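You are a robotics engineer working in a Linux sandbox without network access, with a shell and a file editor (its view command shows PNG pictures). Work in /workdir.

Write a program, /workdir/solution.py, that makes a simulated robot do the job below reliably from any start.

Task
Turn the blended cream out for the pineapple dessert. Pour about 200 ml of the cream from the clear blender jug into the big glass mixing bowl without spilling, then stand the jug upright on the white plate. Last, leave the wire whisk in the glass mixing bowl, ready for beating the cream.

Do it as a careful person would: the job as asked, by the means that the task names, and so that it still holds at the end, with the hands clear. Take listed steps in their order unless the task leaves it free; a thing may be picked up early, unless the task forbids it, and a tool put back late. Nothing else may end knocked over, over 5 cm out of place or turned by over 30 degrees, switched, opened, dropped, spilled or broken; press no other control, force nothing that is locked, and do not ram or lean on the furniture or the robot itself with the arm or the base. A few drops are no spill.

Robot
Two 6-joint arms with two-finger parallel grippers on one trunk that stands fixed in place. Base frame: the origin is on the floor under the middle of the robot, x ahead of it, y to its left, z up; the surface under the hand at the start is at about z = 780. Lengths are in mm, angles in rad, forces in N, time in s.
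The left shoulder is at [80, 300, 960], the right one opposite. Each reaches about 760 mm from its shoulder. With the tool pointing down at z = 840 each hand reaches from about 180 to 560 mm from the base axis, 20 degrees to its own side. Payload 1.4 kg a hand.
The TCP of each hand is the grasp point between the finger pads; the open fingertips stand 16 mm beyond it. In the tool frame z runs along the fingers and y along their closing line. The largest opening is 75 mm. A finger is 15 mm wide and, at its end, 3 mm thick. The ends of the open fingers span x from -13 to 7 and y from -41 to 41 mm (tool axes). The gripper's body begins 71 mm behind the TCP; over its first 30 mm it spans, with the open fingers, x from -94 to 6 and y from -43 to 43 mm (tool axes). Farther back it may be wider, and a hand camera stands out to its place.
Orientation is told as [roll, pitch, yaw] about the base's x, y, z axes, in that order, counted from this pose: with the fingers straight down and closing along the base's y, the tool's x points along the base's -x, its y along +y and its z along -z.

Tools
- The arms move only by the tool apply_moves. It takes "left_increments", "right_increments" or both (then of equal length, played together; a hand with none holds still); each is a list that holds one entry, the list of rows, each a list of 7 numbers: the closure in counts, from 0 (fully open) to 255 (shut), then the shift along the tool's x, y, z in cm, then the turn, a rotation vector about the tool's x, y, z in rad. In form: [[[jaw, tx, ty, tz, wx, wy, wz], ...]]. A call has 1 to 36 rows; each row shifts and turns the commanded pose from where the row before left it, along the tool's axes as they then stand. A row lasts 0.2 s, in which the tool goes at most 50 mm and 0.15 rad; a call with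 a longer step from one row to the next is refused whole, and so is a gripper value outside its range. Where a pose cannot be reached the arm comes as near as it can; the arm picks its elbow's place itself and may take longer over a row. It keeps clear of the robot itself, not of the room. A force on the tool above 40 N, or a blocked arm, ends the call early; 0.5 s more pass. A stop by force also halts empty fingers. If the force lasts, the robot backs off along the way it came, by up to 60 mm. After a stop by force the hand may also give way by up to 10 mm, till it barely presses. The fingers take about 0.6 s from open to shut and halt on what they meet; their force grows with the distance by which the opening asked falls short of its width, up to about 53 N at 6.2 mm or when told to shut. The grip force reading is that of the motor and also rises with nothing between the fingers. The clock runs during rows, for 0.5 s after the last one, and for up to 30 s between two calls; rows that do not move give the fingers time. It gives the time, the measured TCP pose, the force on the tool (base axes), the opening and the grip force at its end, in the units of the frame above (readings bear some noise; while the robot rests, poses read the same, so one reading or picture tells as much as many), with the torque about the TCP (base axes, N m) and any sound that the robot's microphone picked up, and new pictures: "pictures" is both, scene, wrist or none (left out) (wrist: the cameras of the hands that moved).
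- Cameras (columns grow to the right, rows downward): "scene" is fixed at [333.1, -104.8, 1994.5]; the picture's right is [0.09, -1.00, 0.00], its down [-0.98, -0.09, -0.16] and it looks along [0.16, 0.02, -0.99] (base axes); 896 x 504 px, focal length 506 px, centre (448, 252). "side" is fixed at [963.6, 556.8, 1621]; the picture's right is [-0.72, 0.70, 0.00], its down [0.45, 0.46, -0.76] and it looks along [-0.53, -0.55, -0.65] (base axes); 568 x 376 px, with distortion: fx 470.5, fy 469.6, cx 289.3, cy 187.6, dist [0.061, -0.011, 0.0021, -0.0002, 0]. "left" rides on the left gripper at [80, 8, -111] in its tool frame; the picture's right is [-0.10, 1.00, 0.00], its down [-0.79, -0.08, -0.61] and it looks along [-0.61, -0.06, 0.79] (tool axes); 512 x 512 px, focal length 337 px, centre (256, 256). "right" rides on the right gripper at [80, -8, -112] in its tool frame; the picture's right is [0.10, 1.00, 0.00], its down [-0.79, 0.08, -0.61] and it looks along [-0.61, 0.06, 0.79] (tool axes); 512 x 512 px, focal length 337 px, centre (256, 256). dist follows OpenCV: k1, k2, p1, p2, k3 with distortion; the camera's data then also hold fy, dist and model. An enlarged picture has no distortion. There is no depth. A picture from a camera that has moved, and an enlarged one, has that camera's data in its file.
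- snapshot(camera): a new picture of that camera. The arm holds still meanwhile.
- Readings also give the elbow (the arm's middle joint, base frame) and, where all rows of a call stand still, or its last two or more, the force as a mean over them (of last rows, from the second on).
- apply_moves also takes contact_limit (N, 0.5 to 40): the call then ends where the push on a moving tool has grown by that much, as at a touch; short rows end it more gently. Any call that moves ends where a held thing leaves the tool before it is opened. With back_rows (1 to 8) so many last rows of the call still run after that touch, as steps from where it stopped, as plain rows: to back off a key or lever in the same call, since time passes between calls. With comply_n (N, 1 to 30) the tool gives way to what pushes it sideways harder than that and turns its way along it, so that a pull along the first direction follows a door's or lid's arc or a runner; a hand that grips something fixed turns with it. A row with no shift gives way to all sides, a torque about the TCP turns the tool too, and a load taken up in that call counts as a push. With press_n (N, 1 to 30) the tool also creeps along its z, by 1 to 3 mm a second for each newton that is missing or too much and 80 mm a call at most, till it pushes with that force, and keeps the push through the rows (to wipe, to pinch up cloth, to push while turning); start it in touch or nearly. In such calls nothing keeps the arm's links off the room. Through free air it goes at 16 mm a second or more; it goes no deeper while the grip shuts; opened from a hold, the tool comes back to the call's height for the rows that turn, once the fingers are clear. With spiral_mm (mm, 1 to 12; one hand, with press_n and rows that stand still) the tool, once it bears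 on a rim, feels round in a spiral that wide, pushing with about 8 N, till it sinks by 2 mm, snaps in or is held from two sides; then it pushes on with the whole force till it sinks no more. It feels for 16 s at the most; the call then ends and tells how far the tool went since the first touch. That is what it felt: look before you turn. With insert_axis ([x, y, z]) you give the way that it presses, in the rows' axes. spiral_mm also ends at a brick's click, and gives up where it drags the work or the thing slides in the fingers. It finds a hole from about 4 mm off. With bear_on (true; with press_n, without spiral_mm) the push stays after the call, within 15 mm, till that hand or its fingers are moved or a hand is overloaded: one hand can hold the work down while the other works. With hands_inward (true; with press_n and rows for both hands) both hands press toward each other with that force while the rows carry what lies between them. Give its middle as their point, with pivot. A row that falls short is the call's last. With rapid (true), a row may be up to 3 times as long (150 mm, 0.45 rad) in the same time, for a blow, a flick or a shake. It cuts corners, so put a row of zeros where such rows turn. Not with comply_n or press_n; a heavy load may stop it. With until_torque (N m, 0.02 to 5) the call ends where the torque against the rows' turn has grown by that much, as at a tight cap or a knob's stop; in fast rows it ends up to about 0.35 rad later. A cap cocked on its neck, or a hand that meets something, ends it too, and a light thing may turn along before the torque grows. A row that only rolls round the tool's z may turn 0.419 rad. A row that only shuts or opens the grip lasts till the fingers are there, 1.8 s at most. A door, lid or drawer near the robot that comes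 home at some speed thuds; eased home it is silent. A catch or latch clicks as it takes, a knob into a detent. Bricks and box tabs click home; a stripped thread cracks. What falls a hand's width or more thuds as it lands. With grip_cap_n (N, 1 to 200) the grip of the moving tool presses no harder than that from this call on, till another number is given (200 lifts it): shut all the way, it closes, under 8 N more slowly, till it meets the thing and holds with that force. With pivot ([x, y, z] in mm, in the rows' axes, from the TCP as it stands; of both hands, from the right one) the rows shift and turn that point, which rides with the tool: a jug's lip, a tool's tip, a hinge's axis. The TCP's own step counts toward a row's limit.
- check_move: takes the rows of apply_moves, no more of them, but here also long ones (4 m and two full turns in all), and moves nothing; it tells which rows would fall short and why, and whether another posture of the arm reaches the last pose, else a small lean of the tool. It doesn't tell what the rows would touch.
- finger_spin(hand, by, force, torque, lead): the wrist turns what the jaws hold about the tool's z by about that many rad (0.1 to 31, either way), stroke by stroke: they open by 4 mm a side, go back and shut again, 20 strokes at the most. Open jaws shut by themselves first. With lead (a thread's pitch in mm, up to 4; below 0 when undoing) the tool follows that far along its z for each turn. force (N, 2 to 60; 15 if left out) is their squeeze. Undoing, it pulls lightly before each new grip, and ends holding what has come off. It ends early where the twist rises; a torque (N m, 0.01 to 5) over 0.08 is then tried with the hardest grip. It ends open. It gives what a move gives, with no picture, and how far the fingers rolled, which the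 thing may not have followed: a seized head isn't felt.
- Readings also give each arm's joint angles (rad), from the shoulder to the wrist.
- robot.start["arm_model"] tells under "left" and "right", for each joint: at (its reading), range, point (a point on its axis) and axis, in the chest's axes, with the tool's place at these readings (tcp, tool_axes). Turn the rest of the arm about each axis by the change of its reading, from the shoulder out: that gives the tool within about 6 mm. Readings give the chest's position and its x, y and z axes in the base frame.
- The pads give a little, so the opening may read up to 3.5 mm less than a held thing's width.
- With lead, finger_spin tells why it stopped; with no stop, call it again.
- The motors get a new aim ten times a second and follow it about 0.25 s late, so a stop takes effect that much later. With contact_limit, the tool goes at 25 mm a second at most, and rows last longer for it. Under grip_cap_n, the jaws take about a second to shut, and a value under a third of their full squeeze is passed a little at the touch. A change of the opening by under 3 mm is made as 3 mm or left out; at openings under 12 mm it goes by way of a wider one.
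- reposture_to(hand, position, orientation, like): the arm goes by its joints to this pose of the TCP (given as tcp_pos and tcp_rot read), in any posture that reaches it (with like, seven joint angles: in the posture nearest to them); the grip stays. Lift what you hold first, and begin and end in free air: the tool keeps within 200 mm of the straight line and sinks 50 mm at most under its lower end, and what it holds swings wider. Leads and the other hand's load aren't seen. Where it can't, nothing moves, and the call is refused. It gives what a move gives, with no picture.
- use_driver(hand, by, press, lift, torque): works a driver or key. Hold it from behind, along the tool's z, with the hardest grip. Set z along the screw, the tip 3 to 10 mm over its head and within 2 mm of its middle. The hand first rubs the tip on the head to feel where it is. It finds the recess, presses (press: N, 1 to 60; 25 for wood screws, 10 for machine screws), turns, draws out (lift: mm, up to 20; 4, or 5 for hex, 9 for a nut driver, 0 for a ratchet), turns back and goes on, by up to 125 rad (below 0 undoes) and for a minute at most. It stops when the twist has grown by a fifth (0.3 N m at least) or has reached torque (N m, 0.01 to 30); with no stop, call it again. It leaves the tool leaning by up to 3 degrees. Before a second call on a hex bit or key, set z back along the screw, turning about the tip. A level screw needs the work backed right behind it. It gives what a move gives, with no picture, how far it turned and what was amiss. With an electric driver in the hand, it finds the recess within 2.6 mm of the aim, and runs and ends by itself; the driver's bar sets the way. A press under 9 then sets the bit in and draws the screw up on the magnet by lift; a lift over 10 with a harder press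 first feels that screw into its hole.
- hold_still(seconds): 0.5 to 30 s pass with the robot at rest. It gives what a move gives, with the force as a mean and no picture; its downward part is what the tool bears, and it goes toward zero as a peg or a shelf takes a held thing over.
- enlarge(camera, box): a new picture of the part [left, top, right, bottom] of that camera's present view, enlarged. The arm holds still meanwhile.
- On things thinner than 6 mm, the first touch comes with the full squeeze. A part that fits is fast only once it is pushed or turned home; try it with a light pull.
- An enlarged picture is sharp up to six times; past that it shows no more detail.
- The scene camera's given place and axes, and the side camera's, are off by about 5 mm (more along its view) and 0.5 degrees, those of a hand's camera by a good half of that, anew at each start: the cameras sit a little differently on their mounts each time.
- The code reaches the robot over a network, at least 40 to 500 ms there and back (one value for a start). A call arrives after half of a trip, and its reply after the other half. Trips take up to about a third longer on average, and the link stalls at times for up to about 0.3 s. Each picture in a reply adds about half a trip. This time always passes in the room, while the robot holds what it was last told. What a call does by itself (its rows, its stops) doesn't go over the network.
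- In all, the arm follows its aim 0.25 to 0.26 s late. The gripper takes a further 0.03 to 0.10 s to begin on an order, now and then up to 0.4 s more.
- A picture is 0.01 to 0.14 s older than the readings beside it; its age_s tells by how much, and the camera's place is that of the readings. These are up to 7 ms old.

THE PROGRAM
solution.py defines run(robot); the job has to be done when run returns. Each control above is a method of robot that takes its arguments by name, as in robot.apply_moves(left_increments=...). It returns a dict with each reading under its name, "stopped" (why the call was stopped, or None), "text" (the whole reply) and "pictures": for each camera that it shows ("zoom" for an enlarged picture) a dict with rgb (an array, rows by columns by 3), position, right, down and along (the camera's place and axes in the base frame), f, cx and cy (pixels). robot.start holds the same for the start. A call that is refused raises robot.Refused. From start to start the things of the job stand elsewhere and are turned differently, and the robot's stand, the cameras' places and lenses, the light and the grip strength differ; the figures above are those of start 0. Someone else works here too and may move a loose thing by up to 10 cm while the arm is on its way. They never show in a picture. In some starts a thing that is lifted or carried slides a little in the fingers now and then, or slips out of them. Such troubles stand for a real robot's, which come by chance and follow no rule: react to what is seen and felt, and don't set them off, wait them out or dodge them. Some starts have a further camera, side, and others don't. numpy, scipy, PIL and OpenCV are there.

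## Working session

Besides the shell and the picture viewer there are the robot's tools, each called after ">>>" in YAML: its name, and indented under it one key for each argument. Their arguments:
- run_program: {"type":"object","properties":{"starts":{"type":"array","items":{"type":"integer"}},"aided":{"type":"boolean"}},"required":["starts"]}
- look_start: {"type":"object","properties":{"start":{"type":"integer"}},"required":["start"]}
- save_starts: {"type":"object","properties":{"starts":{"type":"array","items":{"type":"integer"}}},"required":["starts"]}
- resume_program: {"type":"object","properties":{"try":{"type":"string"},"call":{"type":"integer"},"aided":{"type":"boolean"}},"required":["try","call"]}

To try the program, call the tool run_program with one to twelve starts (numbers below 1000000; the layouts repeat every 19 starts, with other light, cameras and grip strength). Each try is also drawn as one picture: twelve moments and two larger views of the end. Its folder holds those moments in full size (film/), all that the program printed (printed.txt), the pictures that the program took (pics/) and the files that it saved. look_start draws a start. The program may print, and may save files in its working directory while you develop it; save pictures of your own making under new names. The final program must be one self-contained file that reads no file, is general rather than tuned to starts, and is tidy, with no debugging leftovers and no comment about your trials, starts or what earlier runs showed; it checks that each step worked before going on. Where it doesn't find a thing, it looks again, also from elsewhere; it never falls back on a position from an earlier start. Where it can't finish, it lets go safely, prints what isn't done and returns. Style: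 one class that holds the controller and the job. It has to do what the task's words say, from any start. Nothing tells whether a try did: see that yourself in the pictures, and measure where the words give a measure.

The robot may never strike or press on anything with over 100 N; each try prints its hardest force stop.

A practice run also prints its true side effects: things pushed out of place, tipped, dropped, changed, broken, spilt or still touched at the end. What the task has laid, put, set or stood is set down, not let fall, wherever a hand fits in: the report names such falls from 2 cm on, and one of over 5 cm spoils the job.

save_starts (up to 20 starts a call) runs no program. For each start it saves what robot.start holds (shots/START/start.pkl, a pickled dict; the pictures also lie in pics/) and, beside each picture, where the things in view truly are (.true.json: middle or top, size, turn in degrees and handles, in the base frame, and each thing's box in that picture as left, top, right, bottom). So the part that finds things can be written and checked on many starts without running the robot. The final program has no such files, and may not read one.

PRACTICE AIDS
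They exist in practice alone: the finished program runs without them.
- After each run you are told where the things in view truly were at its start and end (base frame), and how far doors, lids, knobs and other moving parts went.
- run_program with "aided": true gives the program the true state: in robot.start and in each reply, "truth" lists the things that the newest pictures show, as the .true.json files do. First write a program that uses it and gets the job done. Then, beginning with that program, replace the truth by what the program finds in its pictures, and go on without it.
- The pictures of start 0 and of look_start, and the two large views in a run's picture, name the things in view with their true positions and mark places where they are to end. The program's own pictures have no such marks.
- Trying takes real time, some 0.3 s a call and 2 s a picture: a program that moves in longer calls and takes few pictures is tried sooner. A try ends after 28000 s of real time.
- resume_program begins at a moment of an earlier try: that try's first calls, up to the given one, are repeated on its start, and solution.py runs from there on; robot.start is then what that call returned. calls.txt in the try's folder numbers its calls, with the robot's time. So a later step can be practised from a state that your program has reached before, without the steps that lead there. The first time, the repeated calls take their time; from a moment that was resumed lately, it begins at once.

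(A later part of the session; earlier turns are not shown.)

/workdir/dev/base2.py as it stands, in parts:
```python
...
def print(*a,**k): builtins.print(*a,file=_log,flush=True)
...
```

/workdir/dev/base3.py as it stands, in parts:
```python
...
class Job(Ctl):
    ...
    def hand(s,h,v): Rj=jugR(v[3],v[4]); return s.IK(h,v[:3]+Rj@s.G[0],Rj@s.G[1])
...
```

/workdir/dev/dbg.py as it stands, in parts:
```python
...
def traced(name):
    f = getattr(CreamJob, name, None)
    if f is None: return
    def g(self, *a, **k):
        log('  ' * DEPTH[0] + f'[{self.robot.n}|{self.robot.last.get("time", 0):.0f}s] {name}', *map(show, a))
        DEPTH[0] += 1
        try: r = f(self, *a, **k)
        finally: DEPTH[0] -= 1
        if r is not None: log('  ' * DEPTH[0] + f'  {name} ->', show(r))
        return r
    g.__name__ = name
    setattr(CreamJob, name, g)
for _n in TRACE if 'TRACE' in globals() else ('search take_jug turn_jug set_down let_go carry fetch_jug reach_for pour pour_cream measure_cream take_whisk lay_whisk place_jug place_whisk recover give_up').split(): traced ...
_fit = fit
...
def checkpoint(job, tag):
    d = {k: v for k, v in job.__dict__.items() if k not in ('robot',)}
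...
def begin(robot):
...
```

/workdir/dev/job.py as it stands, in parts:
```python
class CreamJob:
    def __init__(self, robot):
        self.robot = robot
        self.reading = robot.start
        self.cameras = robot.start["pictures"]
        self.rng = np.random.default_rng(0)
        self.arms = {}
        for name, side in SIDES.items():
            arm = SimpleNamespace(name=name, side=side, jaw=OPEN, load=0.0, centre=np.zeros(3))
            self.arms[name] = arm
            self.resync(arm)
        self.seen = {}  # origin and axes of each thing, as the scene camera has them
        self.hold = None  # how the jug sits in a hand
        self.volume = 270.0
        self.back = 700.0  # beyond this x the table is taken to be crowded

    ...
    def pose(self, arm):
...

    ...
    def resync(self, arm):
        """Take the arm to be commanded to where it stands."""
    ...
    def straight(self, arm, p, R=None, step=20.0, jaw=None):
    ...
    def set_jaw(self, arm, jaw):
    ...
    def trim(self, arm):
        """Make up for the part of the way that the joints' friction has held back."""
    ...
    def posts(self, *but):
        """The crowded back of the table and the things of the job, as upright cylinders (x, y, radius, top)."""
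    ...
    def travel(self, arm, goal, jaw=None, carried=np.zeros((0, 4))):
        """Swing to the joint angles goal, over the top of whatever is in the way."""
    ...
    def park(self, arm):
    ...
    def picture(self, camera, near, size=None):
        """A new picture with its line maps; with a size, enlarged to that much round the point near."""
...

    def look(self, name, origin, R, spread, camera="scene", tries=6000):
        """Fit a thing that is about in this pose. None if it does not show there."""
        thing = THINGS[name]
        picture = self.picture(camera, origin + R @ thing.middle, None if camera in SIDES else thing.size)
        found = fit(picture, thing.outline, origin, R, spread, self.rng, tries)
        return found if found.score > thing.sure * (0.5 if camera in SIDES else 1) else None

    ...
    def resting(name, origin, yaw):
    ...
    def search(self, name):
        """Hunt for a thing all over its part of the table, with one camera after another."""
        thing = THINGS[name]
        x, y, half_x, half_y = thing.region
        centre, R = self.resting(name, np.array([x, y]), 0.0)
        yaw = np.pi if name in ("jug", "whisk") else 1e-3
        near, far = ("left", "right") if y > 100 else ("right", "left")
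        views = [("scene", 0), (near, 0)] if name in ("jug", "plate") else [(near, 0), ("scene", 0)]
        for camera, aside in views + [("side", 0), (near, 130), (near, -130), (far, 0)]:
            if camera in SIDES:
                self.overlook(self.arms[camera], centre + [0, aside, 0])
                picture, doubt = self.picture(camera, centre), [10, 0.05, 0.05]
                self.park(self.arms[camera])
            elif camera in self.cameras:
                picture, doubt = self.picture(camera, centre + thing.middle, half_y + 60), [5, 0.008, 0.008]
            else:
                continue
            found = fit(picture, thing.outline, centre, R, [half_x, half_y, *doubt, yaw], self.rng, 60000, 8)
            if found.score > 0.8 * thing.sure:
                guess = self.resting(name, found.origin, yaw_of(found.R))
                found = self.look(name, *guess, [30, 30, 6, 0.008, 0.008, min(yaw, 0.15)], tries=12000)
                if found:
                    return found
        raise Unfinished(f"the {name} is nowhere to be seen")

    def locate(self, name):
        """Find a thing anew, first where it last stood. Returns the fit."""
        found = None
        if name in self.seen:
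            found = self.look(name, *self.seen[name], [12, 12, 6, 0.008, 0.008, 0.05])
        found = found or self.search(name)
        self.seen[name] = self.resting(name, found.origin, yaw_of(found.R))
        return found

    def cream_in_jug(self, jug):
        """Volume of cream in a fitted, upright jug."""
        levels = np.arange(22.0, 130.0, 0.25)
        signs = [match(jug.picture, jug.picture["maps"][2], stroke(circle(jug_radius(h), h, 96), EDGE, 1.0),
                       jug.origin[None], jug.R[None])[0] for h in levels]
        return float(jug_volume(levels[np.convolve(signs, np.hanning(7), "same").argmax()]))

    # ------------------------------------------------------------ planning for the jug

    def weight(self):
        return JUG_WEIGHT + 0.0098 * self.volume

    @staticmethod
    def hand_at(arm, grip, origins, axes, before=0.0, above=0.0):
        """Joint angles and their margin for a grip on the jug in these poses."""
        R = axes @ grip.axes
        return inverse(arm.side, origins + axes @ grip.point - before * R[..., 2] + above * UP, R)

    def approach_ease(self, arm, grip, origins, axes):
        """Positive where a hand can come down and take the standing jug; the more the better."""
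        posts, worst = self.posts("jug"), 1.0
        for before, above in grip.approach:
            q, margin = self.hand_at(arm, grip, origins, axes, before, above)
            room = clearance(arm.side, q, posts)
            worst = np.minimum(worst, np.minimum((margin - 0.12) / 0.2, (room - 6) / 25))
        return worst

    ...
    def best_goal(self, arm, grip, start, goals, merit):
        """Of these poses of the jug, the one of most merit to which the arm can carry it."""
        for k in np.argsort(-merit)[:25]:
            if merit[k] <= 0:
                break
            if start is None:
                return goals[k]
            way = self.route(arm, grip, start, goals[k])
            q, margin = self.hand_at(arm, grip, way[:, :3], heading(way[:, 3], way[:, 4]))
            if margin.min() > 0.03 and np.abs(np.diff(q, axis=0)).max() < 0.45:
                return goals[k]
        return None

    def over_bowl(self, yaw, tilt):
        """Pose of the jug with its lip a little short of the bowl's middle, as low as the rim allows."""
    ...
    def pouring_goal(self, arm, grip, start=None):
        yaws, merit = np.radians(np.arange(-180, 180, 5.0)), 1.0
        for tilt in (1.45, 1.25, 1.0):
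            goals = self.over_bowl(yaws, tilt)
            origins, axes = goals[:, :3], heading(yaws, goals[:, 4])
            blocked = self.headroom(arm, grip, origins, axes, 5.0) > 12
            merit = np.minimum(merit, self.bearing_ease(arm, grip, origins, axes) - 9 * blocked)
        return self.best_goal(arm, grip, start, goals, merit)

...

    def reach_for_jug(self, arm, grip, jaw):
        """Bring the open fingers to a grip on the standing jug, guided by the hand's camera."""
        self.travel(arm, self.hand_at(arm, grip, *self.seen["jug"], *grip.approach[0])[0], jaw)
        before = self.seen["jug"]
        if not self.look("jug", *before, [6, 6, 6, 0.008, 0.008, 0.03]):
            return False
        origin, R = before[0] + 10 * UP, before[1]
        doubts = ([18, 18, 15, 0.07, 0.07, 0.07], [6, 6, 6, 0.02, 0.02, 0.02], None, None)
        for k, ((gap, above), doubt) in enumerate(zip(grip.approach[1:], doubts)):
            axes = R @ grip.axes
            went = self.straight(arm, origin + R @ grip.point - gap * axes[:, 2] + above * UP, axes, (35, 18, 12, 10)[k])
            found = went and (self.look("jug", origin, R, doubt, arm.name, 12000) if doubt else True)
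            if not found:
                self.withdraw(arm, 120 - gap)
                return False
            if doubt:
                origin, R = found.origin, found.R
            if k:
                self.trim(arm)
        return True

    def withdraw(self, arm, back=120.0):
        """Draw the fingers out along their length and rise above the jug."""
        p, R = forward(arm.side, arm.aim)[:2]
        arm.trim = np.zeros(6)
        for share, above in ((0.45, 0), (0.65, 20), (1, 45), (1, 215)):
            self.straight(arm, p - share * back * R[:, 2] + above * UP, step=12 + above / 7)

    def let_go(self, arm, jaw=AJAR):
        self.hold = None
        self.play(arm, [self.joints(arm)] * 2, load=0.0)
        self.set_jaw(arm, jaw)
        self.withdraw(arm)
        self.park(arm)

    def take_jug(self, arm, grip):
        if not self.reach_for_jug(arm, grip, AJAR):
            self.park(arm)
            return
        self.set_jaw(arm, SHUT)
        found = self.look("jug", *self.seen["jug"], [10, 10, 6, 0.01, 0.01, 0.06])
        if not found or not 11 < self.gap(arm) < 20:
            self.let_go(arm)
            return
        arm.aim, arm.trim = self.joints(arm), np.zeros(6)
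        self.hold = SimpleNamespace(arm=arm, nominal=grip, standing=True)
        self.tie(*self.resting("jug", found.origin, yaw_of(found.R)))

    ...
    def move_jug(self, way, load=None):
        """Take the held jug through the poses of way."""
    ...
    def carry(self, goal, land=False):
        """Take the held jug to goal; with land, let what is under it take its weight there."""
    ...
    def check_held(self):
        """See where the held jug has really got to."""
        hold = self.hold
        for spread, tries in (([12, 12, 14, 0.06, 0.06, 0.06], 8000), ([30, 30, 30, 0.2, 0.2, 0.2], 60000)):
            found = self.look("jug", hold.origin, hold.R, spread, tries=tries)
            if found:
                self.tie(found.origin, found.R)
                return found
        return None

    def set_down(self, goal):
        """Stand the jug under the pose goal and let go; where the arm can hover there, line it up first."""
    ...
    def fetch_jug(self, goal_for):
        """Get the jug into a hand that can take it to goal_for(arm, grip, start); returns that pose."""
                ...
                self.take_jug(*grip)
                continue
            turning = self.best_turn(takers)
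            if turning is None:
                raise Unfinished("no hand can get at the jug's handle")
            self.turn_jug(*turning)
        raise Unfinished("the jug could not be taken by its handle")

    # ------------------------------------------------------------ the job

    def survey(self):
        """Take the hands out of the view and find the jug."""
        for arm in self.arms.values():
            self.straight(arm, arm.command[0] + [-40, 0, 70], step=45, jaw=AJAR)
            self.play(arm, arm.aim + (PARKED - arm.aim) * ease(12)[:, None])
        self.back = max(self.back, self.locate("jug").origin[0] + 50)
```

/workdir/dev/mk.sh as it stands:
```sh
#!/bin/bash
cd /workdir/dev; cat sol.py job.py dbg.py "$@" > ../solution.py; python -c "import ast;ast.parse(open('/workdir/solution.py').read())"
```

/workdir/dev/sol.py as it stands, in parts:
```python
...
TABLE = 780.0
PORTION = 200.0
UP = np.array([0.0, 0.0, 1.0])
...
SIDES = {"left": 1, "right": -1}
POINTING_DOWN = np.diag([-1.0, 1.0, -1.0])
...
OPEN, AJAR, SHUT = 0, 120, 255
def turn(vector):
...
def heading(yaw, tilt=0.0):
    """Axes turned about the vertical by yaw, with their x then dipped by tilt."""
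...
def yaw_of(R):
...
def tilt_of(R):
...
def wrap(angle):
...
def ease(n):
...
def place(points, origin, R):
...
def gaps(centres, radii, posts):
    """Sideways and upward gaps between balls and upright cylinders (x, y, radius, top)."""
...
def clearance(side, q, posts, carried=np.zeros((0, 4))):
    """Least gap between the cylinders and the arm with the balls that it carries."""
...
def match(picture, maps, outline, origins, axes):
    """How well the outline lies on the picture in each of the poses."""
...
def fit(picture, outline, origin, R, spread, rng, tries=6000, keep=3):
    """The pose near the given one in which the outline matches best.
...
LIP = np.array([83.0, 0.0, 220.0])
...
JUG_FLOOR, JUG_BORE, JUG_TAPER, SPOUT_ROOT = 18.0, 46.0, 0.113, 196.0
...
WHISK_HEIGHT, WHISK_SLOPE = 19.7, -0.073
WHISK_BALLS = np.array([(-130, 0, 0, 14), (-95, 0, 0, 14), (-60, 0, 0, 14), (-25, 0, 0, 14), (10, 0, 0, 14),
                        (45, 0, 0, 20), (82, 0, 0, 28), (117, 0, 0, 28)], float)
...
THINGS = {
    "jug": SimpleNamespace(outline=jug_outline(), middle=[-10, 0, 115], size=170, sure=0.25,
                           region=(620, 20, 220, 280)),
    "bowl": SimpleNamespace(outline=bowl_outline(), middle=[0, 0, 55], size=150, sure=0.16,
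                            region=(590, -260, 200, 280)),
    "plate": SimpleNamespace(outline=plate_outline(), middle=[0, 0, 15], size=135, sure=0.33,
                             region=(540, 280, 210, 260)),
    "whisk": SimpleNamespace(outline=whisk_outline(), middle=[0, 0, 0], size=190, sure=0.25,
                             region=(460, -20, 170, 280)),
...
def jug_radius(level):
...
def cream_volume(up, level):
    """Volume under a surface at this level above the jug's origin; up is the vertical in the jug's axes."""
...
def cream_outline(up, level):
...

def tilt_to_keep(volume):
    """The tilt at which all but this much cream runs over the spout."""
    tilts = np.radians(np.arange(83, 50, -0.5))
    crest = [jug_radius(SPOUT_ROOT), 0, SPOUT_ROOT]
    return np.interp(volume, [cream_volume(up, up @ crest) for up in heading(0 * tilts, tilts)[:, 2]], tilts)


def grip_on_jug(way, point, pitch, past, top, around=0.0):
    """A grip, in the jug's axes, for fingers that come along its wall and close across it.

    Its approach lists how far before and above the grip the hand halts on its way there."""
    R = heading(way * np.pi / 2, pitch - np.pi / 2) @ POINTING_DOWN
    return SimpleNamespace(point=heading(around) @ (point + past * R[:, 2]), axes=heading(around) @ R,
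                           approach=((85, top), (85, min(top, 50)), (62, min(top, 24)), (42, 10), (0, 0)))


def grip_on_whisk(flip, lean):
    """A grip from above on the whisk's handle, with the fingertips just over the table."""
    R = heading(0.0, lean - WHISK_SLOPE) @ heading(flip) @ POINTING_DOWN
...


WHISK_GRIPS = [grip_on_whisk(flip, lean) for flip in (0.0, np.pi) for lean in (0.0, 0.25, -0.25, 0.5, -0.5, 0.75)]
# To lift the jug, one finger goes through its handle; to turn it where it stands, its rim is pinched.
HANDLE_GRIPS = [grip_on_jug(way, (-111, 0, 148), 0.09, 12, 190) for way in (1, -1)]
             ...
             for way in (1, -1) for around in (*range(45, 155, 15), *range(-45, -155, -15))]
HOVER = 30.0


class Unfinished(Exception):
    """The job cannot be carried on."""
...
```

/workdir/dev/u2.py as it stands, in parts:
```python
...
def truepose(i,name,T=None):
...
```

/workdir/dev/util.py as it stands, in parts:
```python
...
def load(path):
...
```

```bash
cd /workdir/dev; cat > plan5.py <<'E'
exec(open('u2.py').read()); exec(open('job.py').read())
def gw(flip,lean,roll,s):
    R = turn([roll,0,0])@heading(0.0, lean - WHISK_SLOPE) @ heading(flip) @ POINTING_DOWN
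    return SimpleNamespace(point=np.array([s, 0, 0]) - (4 + 12 * abs(lean)) * R[:, 2], axes=R, approach=((100, 0), (50, 0), (22, 0), (0, 0)))
for i in (9,14):
    j=CreamJob(SimpleNamespace(start=pickle.load(open('../shots/0/start.pkl','rb'))))
    for n in THINGS: j.seen[n]=truepose(i,n); print(n,j.seen[n][0])
    j.back=max(700,j.seen['jug'][0][0]+50); j.seen['jug']=j.seen['plate'][0],heading(-np.pi/2); o,R=j.seen['whisk']; out=[]
    for arm in j.arms.values():
      for f in (0,np.pi):
       for l in (-.8,-.55,-.3,0,.3,.6):
        for roll in (-.25,0,.25):
          g=gw(f,l,roll,-97.); Q=[j.hand_at(arm,g,o,R,b,a) for b,a in g.approach]
          m=min(x[1] for x in Q); c=min(clearance(arm.side,x[0],j.posts('whisk')) for x in Q)
          if m>0.03: print(i,arm.name,round(f),l,roll,'m %.2f c %.0f'%(m,c),Q[-1][0])
E
python plan5.py
```

```text
jug [672.61  -2.8  780.  ]
bowl [ 608. -345.  780.]
plate [518. 316. 780.]
whisk [483.   53.  799.7]
9 left 0 -0.55 0 m 0.03 c -49 [-0.21  0.96  1.13  1.09 -0.55  1.65]
9 left 0 -0.55 0.25 m 0.28 c -79 [-0.21  0.73  1.59  0.6  -0.56  1.63]
9 left 0 -0.3 0 m 0.14 c -38 [-0.31  0.93  1.16  1.03 -0.3   1.54]
9 left 0 -0.3 0.25 m 0.47 c -59 [-0.31  0.71  1.62  0.55 -0.29  1.52]
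9 left 0 0 0 m 0.15 c -1 [-0.42  0.97  1.13  1.04  0.    1.43]
9 left 0 0 0.25 m 0.66 c -13 [-0.44  0.75  1.57  0.58  0.04  1.4 ]
9 left 0 0.3 0.25 m 0.56 c 27 [-0.54  0.86  1.44  0.69  0.35  1.28]
9 left 0 0.6 0.25 m 0.27 c 62 [-0.62  1.04  1.21  0.9   0.64  1.13]
9 left 3 -0.8 0.25 m 0.27 c -113 [ 0.01  1.09  1.25  0.85 -0.83 -1.17]
9 left 3 -0.55 0.25 m 0.54 c -104 [-0.04  0.92  1.44  0.67 -0.59 -1.32]
9 left 3 -0.3 0 m 0.12 c -75 [-0.13  1.01  1.12  1.05 -0.3  -1.42]
9 left 3 -0.3 0.25 m 0.63 c -95 [-0.12  0.8   1.55  0.58 -0.33 -1.43]
9 left 3 0 0 m 0.17 c -38 [-0.24  0.95  1.17  1.02  0.   -1.53]
9 left 3 0 0.25 m 0.51 c -47 [-0.23  0.73  1.61  0.55 -0.01 -1.55]
9 left 3 0.3 0 m 0.08 c 13 [-0.35  0.95  1.13  1.08  0.3  -1.64]
9 left 3 0.3 0.25 m 0.31 c 8 [-0.36  0.72  1.59  0.62  0.32 -1.67]
9 left 3 0.6 0.25 m 0.05 c 46 [-0.48  0.8   1.47  0.78  0.64 -1.84]
9 right 3 0.6 0.25 m 0.43 c 46 [ 0.79  1.18  0.79  0.53  0.1  -0.56]
jug [749.3   49.43 780.  ]
bowl [ 670. -220.  780.]
plate [556. 293. 780.]
whisk [488.  -55.  799.7]
14 left 3 0.6 -0.25 m 0.44 c 27 [-0.79  1.18  0.8   0.54 -0.18  0.67]
14 right 0 -0.8 -0.25 m 0.19 c 7 [ 0.11  0.73  1.68  0.52  0.81 -1.61]
14 right 0 -0.8 0 m 0.10 c -18 [ 0.11  0.93  1.27  0.99  0.8  -1.63]
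14 right 0 -0.55 -0.25 m 0.43 c 16 [ 0.21  0.67  1.71  0.47  0.53 -1.49]
14 right 0 -0.55 0 m 0.22 c -6 [ 0.21  0.88  1.29  0.94  0.55 -1.51]
14 right 0 -0.3 -0.25 m 0.61 c 28 [ 0.32  0.67  1.68  0.49  0.25 -1.39]
14 right 0 -0.3 0 m 0.25 c 3 [ 0.31  0.88  1.26  0.96  0.3  -1.42]
14 right 0 0 -0.25 m 0.69 c 37 [ 0.44  0.75  1.57  0.58 -0.07 -1.28]
14 right 0 0 0 m 0.16 c 16 [ 0.42  0.96  1.15  1.03 -0.   -1.31]
14 right 0 0.3 -0.25 m 0.48 c 39 [ 0.54  0.89  1.39  0.76 -0.37 -1.15]
14 right 0 0.6 -0.25 m 0.07 c 40 [ 0.62  1.11  1.08  1.05 -0.64 -0.98]
14 right 3 -0.8 -0.25 m 0.53 c -15 [-0.03  0.96  1.5   0.6   0.83  1.33]
14 right 3 -0.8 0 m 0.06 c -20 [-0.02  1.12  1.17  1.03  0.78  1.32]
14 right 3 -0.55 -0.25 m 0.60 c -9 [0.04 0.83 1.62 0.51 0.57 1.45]
14 right 3 -0.55 0 m 0.22 c -19 [0.05 1.   1.26 0.95 0.55 1.44]
14 right 3 -0.3 -0.25 m 0.50 c -4 [0.12 0.73 1.68 0.48 0.31 1.55]
14 right 3 -0.3 0 m 0.27 c -20 [0.12 0.92 1.3  0.93 0.3  1.54]
14 right 3 0 -0.25 m 0.38 c 2 [ 0.24  0.69  1.68  0.52 -0.02  1.67]
14 right 3 0 0 m 0.23 c -17 [ 0.23  0.9   1.27  0.97 -0.    1.65]
14 right 3 0.3 -0.25 m 0.17 c 13 [ 0.37  0.71  1.6   0.65 -0.35  1.8 ]
14 right 3 0.3 0 m 0.05 c -8 [ 0.34  0.93  1.17  1.1  -0.29  1.77]
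```

```bash
cd /workdir/dev; python - <<'E'
s=open('sol.py').read()
a=s.index('def grip_on_whisk'); b=s.index('# To lift the jug')
s=s[:a]+'''def grip_on_whisk(flip, lean, roll):
    """A grip from above on the whisk's handle, with the fingertips just on the table."""
    R = turn([roll, 0, 0]) @ heading(0.0, lean - WHISK_SLOPE) @ heading(flip) @ POINTING_DOWN
    return SimpleNamespace(point=np.array([-97.0, 0, 0]) - (2 + 6 * abs(lean)) * R[:, 2], axes=R,
                           approach=((110, 30), (100, 0), (50, 0), (22, 0), (0, 0)),
                           liking=1 - 0.5 * abs(lean) - abs(roll))


WHISK_GRIPS = [grip_on_whisk(flip, lean, roll) for roll in (0.0, 0.25, -0.25)
               for flip, leans in ((0.0, (0, 0.3, -0.3, -0.55)), (np.pi, (0, 0.3, -0.3, 0.55))) for lean in leans]
'''+s[b:]
s=s.replace("HOVER = 30.0\n","HOVER = 30.0\nREST_TILT = 1.0  # at this tilt the jug's lip is over the bowl and no cream runs yet\n")
open('sol.py','w').write(s)

s=open('job.py').read()
s=s.replace('''        self.volume = 270.0
''','''        self.scores = {}  # how well each thing matched when it was last found
        self.volume = 270.0  # cream in the jug
        self.keep = None  # cream that is to stay in the jug
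''')
s=s.replace('''        for camera, aside in views + [("side", 0), (near, 130), (near, -130), (far, 0)]:
            if camera in SIDES:
''','''        for camera, aside in views + [("side", 0), (near, 130), (near, -130), (far, 0)]:
            if camera in SIDES and self.arms[camera].jaw != SHUT:
''')
s=s.replace("elif camera in self.cameras:","elif camera in self.cameras and camera not in SIDES:")
s=s.replace('''[30, 30, 6, 0.008, 0.008, min(yaw, 0.15)], tries=12000)''','''[30, 30, thing.float, 0.008, 0.008, min(yaw, 0.15)], tries=12000)''')
s=s.replace('''        raise Unfinished(f"the {name} is nowhere to be seen")

''','''        return None

''')
a=s.index('    def locate(self'); b=s.index('    # ------------------------------------------------------------ planning for the jug')
s=s[:a]+'''    def locate(self, name):
        """Find a thing anew, first where it last stood. Returns the fit."""
        finds = []
        if name in self.seen:
            finds.append(self.look(name, *self.seen[name], [12, 12, THINGS[name].float, 0.008, 0.008, 0.05]))
        if not any(finds) or finds[0].score < 0.75 * self.scores.get(name, 0):
            finds.append(self.search(name))
        if not any(finds):
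            raise Unfinished(f"the {name} is nowhere to be seen")
        found = max(filter(None, finds), key=lambda find: find.score)
        self.seen[name], self.scores[name] = self.resting(name, found.origin, yaw_of(found.R)), found.score
        return found

    @staticmethod
    def measure_cream(jug):
        """Volume of the cream that lies at rest in a fitted jug."""
        up = jug.R[2]
        levels = np.arange(-20.0, 90.0, 0.2)
        volumes = np.array([cream_volume(up, level) for level in levels])
        levels, volumes = (a[(volumes > 12) & (volumes < 450)] for a in (levels, volumes))
        signs = [match(jug.picture, jug.picture["maps"][2], cream_outline(up, level), jug.origin[None], jug.R[None])[0]
                 for level in levels]
        return float(volumes[np.convolve(signs, np.hanning(7), "same").argmax()])

'''+s[b:]
s=s.replace('''    def approach_ease(self, arm, grip, origins, axes):
        """Positive where a hand can come down and take the standing jug; the more the better."""
        posts, worst = self.posts("jug"), 1.0
''','''    def approach_ease(self, arm, grip, origins, axes, but=("jug",)):
        """Positive where a hand can come down and take a thing in these poses; the more the better."""
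        posts, worst = self.posts(*but), 1.0
''')
s=s.replace("for tilt in (1.45, 1.25, 1.0):","for tilt in (1.45, 1.25, REST_TILT):")
a=s.index('    def reach_for_jug'); b=s.index('    def withdraw')
s=s[:a]+'''    def reach_for(self, name, arm, grip):
        """Bring the open fingers to a grip on a thing, guided by the hand's camera. False if it has moved."""
        origin, R = self.seen[name]
        self.travel(arm, self.hand_at(arm, grip, origin, R, *grip.approach[0])[0], AJAR)
        if name == "jug" and not self.look(name, origin, R, [4, 4, 4, 0.008, 0.008, 0.02], share=0.6):
            return False
        origin = origin + 10 * UP
        doubts = ([18, 18, 12, 0.07, 0.07, 0.07], [6, 6, 6, 0.02, 0.02, 0.02], None, None)
        for k, ((gap, above), doubt) in enumerate(zip(grip.approach[1:], doubts)):
            axes = R @ grip.axes
            went = self.straight(arm, origin + R @ grip.point - gap * axes[:, 2] + above * UP, axes, (35, 18, 12, 10)[k])
            found = went and (self.look(name, origin, R, doubt, arm.name, 12000, 0.5) if doubt else True)
            if not found:
                self.withdraw(arm, 120 - gap)
                return False
            if doubt:
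                R = found.R if name == "jug" else heading(yaw_of(found.R), WHISK_SLOPE)
                origin = found.origin + (found.R - R) @ grip.point
            if k in (1, 2):
                self.trim(arm)
        return True

'''+s[b:]
s=s.replace('self.reach_for_jug(arm, grip, AJAR)','self.reach_for("jug", arm, grip)')
s=s.replace('''camera="scene", tries=6000):
        """Fit a thing that is about in this pose. None if it does not show there."""''','''camera="scene", tries=6000, share=1.0):
        """Fit a thing that is about in this pose, with at least a share of it in view. None if it isn't there."""''')
s=s.replace("thing.sure * (0.5 if camera in SIDES else 1) else None","thing.sure * share else None")
s=s.replace('''[10, 10, 6, 0.01, 0.01, 0.06])
''','''[10, 10, 6, 0.01, 0.01, 0.06], share=0.6)
''')
s=s.replace('''found = self.look("jug", hold.origin, hold.R, spread, tries=tries)''','''found = self.look("jug", hold.origin, hold.R, spread, tries=tries, share=0.7)''')
s=s.replace('''        self.set_jaw(arm, jaw)
        self.withdraw(arm)''','''        self.set_jaw(arm, jaw)
        if np.linalg.norm(self.pose(arm)[0] - arm.command[0]) > 20:
            self.resync(arm)
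        self.withdraw(arm)''')
s=s.replace('''    # ------------------------------------------------------------ the job
''','''    # ------------------------------------------------------------ pouring

    def tip(self, yaw, tilt, step):
        """Tilt the jug about its lip over the bowl, by a step a row, and see where it has got to."""
        hold = self.hold
        goal = self.over_bowl(hold.pose[3] + wrap(yaw - hold.pose[3]), tilt)
        shift = np.linalg.norm(goal[:3] + heading(*goal[3:]) @ LIP - hold.origin - hold.R @ LIP)
        n = int(1.5 * max(abs(tilt - hold.pose[4]) / step, shift / 8)) + 3
        load = self.weight()
        self.volume = min(self.volume, max(volume_kept(tilt), 0))
        self.move_jug(hold.pose + (goal - hold.pose) * ease(n)[:, None], np.linspace(load, self.weight(), n))

    def see_held(self):
        found = self.check_held()
        if not found:
            raise Slipped
        return found

    def gauge(self, yaw):
        """Tip the jug back, let the cream settle and measure it."""
        self.tip(yaw, REST_TILT, 0.05)
        self.reading = self.robot.hold_still(seconds=5)
        self.volume = self.measure_cream(self.see_held())

    def pour_to(self, yaw, tilt):
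        """Tip the jug by small steps up to a tilt and hold it there till the cream has stopped running."""
        hold = self.hold
        onset = min(tilt_to_keep(self.volume), tilt) - 0.06
        for _ in range(3):
            self.tip(yaw, onset, 0.035)
            self.see_held()
            goal = self.over_bowl(yaw, onset)
            if np.linalg.norm(hold.origin + hold.R @ LIP - goal[:3] - heading(*goal[3:]) @ LIP) < 12:
                break
        for stage in np.r_[np.arange(onset + 0.05, tilt - 0.02, 0.035), tilt - 0.012]:
            self.tip(yaw, stage, 0.008)
            self.see_held()
        self.tip(yaw, tilt, 0.008)
        self.reading = self.robot.hold_still(seconds=8)
        return tilt_of(self.see_held().R)

    def pour_cream(self):
        """Pour in portions, each a little short of what is still wanted, and measure after each."""
        goal = self.fetch_jug(self.pouring_goal)
        self.carry(goal)
        self.see_held()
        yaw = goal[3]
        self.gauge(yaw)
        if self.keep is None:
            self.keep = max(self.volume - PORTION - 3, 5)
        tilt = tilt_to_keep(self.keep) - 0.025
        for _ in range(6):
            if self.volume < self.keep + 8:
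                return True
            before = self.seen["bowl"][0]
            self.locate("bowl")
            if np.linalg.norm(self.seen["bowl"][0] - before) > 20:
                return False
            reached = self.pour_to(yaw, tilt)
            self.gauge(yaw)
            tilt = reached + min(tilt_to_keep(self.keep) - tilt_to_keep(self.volume), 0.05)
        return False

    # ------------------------------------------------------------ the jug on the plate

    def place_jug(self):
        self.set_down(self.fetch_jug(self.plate_goal))
        plate = self.seen["plate"][0]
        jug = self.locate("jug")
        return np.linalg.norm((jug.origin - plate)[:2]) < 30

    # ------------------------------------------------------------ the whisk

    def bowl_goal(self, arm, grip):
        """Pose of the whisk with its wires on the bowl's floor and its handle on the rim that suits this grip best."""
        yaws, rolls = (a.ravel() for a in np.meshgrid(np.radians(np.arange(-180, 180, 10.0)), np.arange(-0.9, 1, 0.15)))
        axes = heading(yaws, 0.47) @ turn(np.multiply.outer(rolls, [1.0, 0, 0]))
        origins = self.seen["bowl"][0] + 28 * heading(yaws)[..., 0] + 42 * UP - 92 * axes[..., 0]
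        merit = np.minimum(self.approach_ease(arm, grip, origins, axes, ("whisk", "bowl")),
                           self.approach_ease(arm, grip, origins + 80 * UP, axes, ("whisk",)))
        merit *= (self.approach_ease(arm, grip, origins, axes, ("whisk",)) > 0) / (1 + np.abs((axes @ grip.axes)[:, 2, 1]))
        k = merit.argmax()
        return (origins[k], axes[k]) if merit[k] > 0 else None

    def table_goal(self, arm, grip):
        """A free place on the table where this grip can leave the whisk for the other hand."""
        x, y, yaws = (a.ravel() for a in np.meshgrid(np.arange(430, 600, 30.0), np.arange(-100, 110, 30.0),
                                                     np.radians(np.arange(-180, 180, 15.0))))
        origins, axes = np.c_[x, y, TABLE + WHISK_HEIGHT + 0 * x], heading(yaws, WHISK_SLOPE)
        balls = place(WHISK_BALLS, origins, axes)
        room = np.maximum(*gaps(balls, WHISK_BALLS[:, 3], self.posts("whisk"))).min((-1, -2))
        merit = np.min([(room - 15) / 25, (balls[..., 0].min(-1) - 400) / 25,
                        self.approach_ease(arm, grip, origins, axes, ("whisk",))], 0)
        origins, axes, merit = (a[merit > 0] for a in (origins, axes, merit))
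        other = next(other for other in self.arms.values() if other is not arm)
        merit = np.minimum(merit, np.max([self.approach_ease(other, g, origins, axes, ("whisk",)) for g in WHISK_GRIPS], 0))
        return (origins[merit.argmax()], axes[merit.argmax()]) if (merit > 0).any() else None

    def plan_whisk(self):
        """Arm, grip and the function that gives its goal: the bowl if it can be reached."""
        options = [(self.approach_ease(arm, grip, *self.seen["whisk"], ("whisk",)) * grip.liking, arm, grip)
                   for arm in self.arms.values() for grip in WHISK_GRIPS]
        options.sort(key=lambda option: -option[0])
        for goal_for in (self.bowl_goal, self.table_goal):
            for merit, arm, grip in options:
                if merit > 0 and goal_for(arm, grip):
                    return arm, grip, goal_for
        raise Unfinished("no hand can get at the whisk")

    def lay_whisk(self, arm, grip, goal_for):
        """Lift the gripped whisk and lay it down at its goal. Returns the pose, or None if it didn't get there."""
        arm.trim = np.zeros(6)
        self.straight(arm, self.pose(arm)[0] + 70 * UP, step=12)
        if self.gap(arm) < 12:
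            return None
        del self.seen["whisk"]
        carried = np.c_[(WHISK_BALLS[:, :3] - grip.point) @ grip.axes, WHISK_BALLS[:, 3]]
        for _ in range(4):
            goal, bowl = goal_for(arm, grip), self.seen["bowl"][0]
            if not goal:
                raise Unfinished("the whisk cannot be brought to the bowl")
            self.travel(arm, self.hand_at(arm, grip, *goal, 0, 110)[0], carried=carried)
            if self.gap(arm) < 12:
                return None
            if np.linalg.norm(self.locate("bowl").origin[:2] - bowl[:2]) < 15:
                break
        origin, R = goal
        aim = origin + R @ grip.point
        self.straight(arm, aim + 55 * UP, step=12)
        self.trim(arm)
        self.set_jaw(arm, SHUT)
        found = self.look("whisk", origin + 50 * UP, R, [14, 14, 3, 0.05, 0.05, 0.06], tries=12000, share=0.7)
        if found:
            aim[:2] += np.clip(origin - found.origin, -30, 30)[:2]
        self.straight(arm, aim + 35 * UP, step=8)
        self.straight(arm, aim - 8 * UP, step=5)
        return goal

    def place_whisk(self):
        self.locate("bowl")
        self.locate("whisk")
        arm, grip, goal_for = self.plan_whisk()
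        if not self.reach_for("whisk", arm, grip):
            self.park(arm)
            return False
        self.set_jaw(arm, SHUT)
        goal = self.lay_whisk(arm, grip, goal_for) if 14 < self.gap(arm) < 24 else None
        self.let_go(arm)
        return bool(goal and goal_for == self.bowl_goal
                    and self.look("whisk", *goal, [20, 20, 6, 0.1, 0.1, 0.2], tries=30000, share=0.7))

    # ------------------------------------------------------------ the job
''')
s=s.rstrip('\n')+'''

    def achieve(self, step):
        """Repeat a step until it reports that it has worked."""
        for _ in range(5):
            try:
                if step():
                    return
            except Slipped:
                raise Unfinished("slipped")
        raise Unfinished("it failed again and again")

    def run(self):
        self.survey()
        for step in (self.pour_cream, self.place_jug, self.place_whisk):
            self.achieve(step)
'''
open('job.py','w').write(s)

s=open('sol.py').read()
a=s.index('def tilt_to_keep'); b=s.index('def grip_on_jug')
s=s[:a]+'''def volume_kept(tilt):
    """How much cream stays behind the spout at this tilt."""
    up = heading(0.0, tilt)[2]
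    return cream_volume(up, up @ [jug_radius(SPOUT_ROOT), 0, SPOUT_ROOT])


def tilt_to_keep(volume):
    tilts = np.radians(np.arange(83, 50, -0.5))
    return np.interp(volume, [volume_kept(tilt) for tilt in tilts], tilts)


'''+s[b:]
s=s.replace("size=170, sure=0.25,","size=170, sure=0.25, float=6,").replace("size=150, sure=0.16,","size=150, sure=0.16, float=4,").replace("size=135, sure=0.33,","size=135, sure=0.33, float=6,").replace("size=190, sure=0.25,","size=190, sure=0.25, float=1,")
open('sol.py','w').write(s)
s=open('dbg.py').read()
s=s.replace("pour pour_cream measure_cream take_whisk","pour_to pour_cream measure_cream plan_whisk")
open('dbg.py','w').write(s)
E
cat > f3.py <<'E'
@guarded
def run(robot):
    j=begin(robot); j.survey()
    for k,step in enumerate((j.pour_cream,j.place_jug,j.place_whisk)):
        j.achieve(step); checkpoint(j,k)
E
./mk.sh f3.py
```

```text
(no output)
```

>>> run_program:
  starts: [5]
  aided: true

```text
start 5: the program ran to its end; ended at 80 s after 32 calls; force stops 0; side effects: jug tipped; jug is still touched; picture: runs/027_start5/film.png
truly, at the start (base frame, mm): blender jug middle [638.0, 4.0, 891.0], turned -79.0 degrees; glass mixing bowl middle [583.0, -256.0, 830.0], turned 177.0 degrees; side plate middle [457.0, 320.0, 790.0], turned -130.0 degrees; whisk middle [410.0, -30.0, 807.0], turned -90.0 degrees; teaspoon middle [742.0, 224.0, 834.0], turned -75.0 degrees; small black cup middle [748.0, 195.0, 808.0], turned -90.0 degrees; filler cap middle [715.0, 500.0, 801.0], turned -70.0 degrees; drinking glass middle [758.0, -190.0, 826.0], turned -90.0 degrees; blender lid middle [715.0, 500.0, 792.0], turned -70.0 degrees
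truly, at the end (base frame, mm): blender jug middle [435.0, -150.0, 984.0], turned -33.0 degrees; glass mixing bowl middle [583.0, -256.0, 830.0], turned 177.0 degrees; side plate middle [457.0, 320.0, 790.0], turned -130.0 degrees; whisk middle [410.0, -30.0, 807.0], turned -90.0 degrees; blender speed dial middle [757.0, 9.0, 857.0], turned to 0.0 degrees (shut 0.0, open 135.0); drinking glass middle [758.0, -190.0, 826.0], turned -90.0 degrees; pulse button middle [763.0, 4.0, 818.0], slid to -0.0 (shut 0.0, open 3.0)
truly, parts that move: blender speed dial turns from 0 (shut) to 135 (open) degrees: 0 at the start, 0 to 0 on the way, 0 at the end; pulse button slides from 0 (shut) to 3 (open) mm: -0 at the start, -0 to -0 on the way, -0 at the end; jug safety pin slides from 0 (shut) to 5 (open) mm: -0 at the start, -0 to -0 on the way, -0 at the end
EXC
```

```bash
cd /workdir; cat runs/027_start5/log.txt | cut -c1-170
```

```text
[4|10s] search jug
  [5] fit jug f806 (633 -18 780 y-80.5 t-0.1 s-0.5) 0.380 d [ 13. -38.  -0.] [ -0.5   0.2 -80.5]
  [6] fit jug f1624 (634 -17 781 y-80.4 t-0.1 s-0.1) 0.442 d [-1.  1.  1.] [-0.1 -0.1  0.1]
  search -> (634 -17 781 y-80.4 t-0.1 s-0.1) 0.442
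[6|10s] pour_cream
  [6|10s] fetch_jug pouring_goal
    [7] fit jug f1624 (633 -17 782 y-80.4 t-0.1 s-0.3) 0.445 d [-0. -1.  2.] [-0.3 -0.1 -0. ]
    [7|10s] search bowl
      [10] fit bowl f337 (585 -261 786 y0.0 t-0.3 s-1.3) 0.311 d [-5. -1.  6.] [-1.3 -0.3  0. ]
      [11] fit bowl f2073 (571 -251 782 y0.0 t0.4 s0.5) 0.344 d [-15.   9.   2.] [0.5 0.4 0. ]
      search -> (571 -251 782 y0.0 t0.4 s0.5) 0.344
    [11|21s] search plate
      [12] fit plate f854 (454 323 781 y0.0 t0.0 s-0.0) 0.717 d [-86.  43.   1.] [-0.  0.  0.]
      [13] fit plate f1979 (454 323 781 y-0.0 t-0.4 s0.0) 0.712 d [0. 0. 1.] [ 0.  -0.4 -0. ]
      search -> (454 323 781 y-0.0 t-0.4 s0.0) 0.712
    [13|21s] search whisk
      [16] fit whisk f337 (429 -17 788 y-85.5 t-2.1 s-3.2) 0.436 d [-32.   3. -10.] [ -7.3   4.1 -85.2]
      [17] fit whisk f1544 (400 -26 799 y-90.0 t-3.8 s-0.3) 0.400 d [  7. -29.  -1.] [-0.6  0.4 -4.5]
      search -> (400 -26 799 y-90.0 t-3.8 s-0.3) 0.400
    [17|36s] take_jug right HANDLE_GRIPS0
      [17|36s] reach_for jug right HANDLE_GRIPS0
        [19] fit jug f1637 (634 -17 780 y-80.7 t-0.1 s-0.3) 0.394 d [1. 0. 0.] [-0.3 -0.1 -0.3]
        [21] fit jug f337 (641 -15 788 y-78.9 t-0.1 s0.8) 0.253 d [-0.  8. -2.] [ 0.8 -0.1  1.5]
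        [23] fit jug f337 (644 -16 790 y-79.7 t0.0 s1.0) 0.225 d [1. 3. 2.] [ 0.1  0.1 -0.8]
        reach_for -> True
      [27] fit jug f1637 (637 -20 778 y-81.4 t0.2 s-0.2) 0.385 d [ 4.  3. -2.] [-0.2  0.2 -1. ]
    fetch_jug -> [362 -105 899 y-35.0 t57.3]
  [27|62s] carry [362 -105 899 y-35.0 t57.3]
    [28] right at [ 426. -128. 1096.] err [1. 2. 9.] [-0.3 -2.1  0. ] lag 35 gap 15.1 F [2.0, 2.1, -3.9]
  [29] fit jug f1566 (353 -99 913 y-35.7 t59.8 s0.5) 0.326 d [-18.  -1.  -1.] [ 0.9  2.5 -0. ]
  [30] right at [ 430. -128. 1085.] err [ 0.  1. 10.] [-0.2 -2.4  0. ] lag 34 gap 15.1 F [-1.2, 0.3, -6.0]
  [32] fit jug f1566 (362 -107 899 y-34.5 t56.9 s0.2) 0.340 d [ 0. -2.  1.] [-0.3 -0.4  0.4]
  [32|79s] measure_cream (362 -107 899 y-34.5 t56.9 s0.2) 0.340
Traceback (most recent call last):
  File "solution.py", line 1149, in run
    try: f(robot)
         ~^^^^^^^
  File "solution.py", line 1156, in run
    j.achieve(step); checkpoint(j,k)
    ~~~~~~~~~^^^^^^
  File "solution.py", line 1057, in achieve
    if step():
       ~~~~^^
  File "solution.py", line 1113, in g
    try: r = f(self, *a, **k)
             ~^^^^^^^^^^^^^^^
  File "solution.py", line 940, in pour_cream
    self.gauge(yaw)
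    ~~~~~~~~~~^^^^^
  File "solution.py", line 915, in gauge
    self.volume = self.measure_cream(self.see_held())
                  ~~~~~~~~~~~~~~~~~~^^^^^^^^^^^^^^^^^
  File "solution.py", line 1113, in g
    try: r = f(self, *a, **k)
             ~^^^^^^^^^^^^^^^
TypeError: CreamJob.measure_cream() takes 1 positional argument but 2 were given
```

```bash
cd /workdir/dev; python - <<'E'
s=open('dbg.py').read()
s=s.replace("""    if f is None: return
""","""    if f is None: return
    if isinstance(CreamJob.__dict__[name], staticmethod): f = (lambda f0: lambda self, *a, **k: f0(*a, **k))(f)
""")
open('dbg.py','w').write(s)
E
./mk.sh f3.py
```

```text
(no output)
```

>>> run_program:
  starts: [5]
  aided: true

```text
start 5: the program ran to its end; ended at 340 s after 130 calls; force stops 0; side effects: none; picture: runs/028_start5/film.png
truly, at the start (base frame, mm): blender jug middle [638.0, 4.0, 891.0], turned -79.0 degrees; glass mixing bowl middle [583.0, -256.0, 830.0], turned 177.0 degrees; side plate middle [457.0, 320.0, 790.0], turned -130.0 degrees; whisk middle [410.0, -30.0, 807.0], turned -90.0 degrees; teaspoon middle [742.0, 224.0, 834.0], turned -75.0 degrees; small black cup middle [748.0, 195.0, 808.0], turned -90.0 degrees; filler cap middle [715.0, 500.0, 801.0], turned -70.0 degrees; drinking glass middle [758.0, -190.0, 826.0], turned -90.0 degrees; blender lid middle [715.0, 500.0, 792.0], turned -70.0 degrees
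truly, at the end (base frame, mm): blender jug middle [456.0, 342.0, 897.0], turned -104.0 degrees; glass mixing bowl middle [583.0, -256.0, 830.0], turned 177.0 degrees; side plate middle [457.0, 320.0, 790.0], turned -130.0 degrees; whisk middle [606.0, -302.0, 870.0], turned 106.0 degrees
truly, parts that move: blender speed dial turns from 0 (shut) to 135 (open) degrees: 0 at the start, 0 to 0 on the way, 0 at the end; pulse button slides from 0 (shut) to 3 (open) mm: -0 at the start, -0 to -0 on the way, -0 at the end; jug safety pin slides from 0 (shut) to 5 (open) mm: -0 at the start, -0 to -0 on the way, -0 at the end
```

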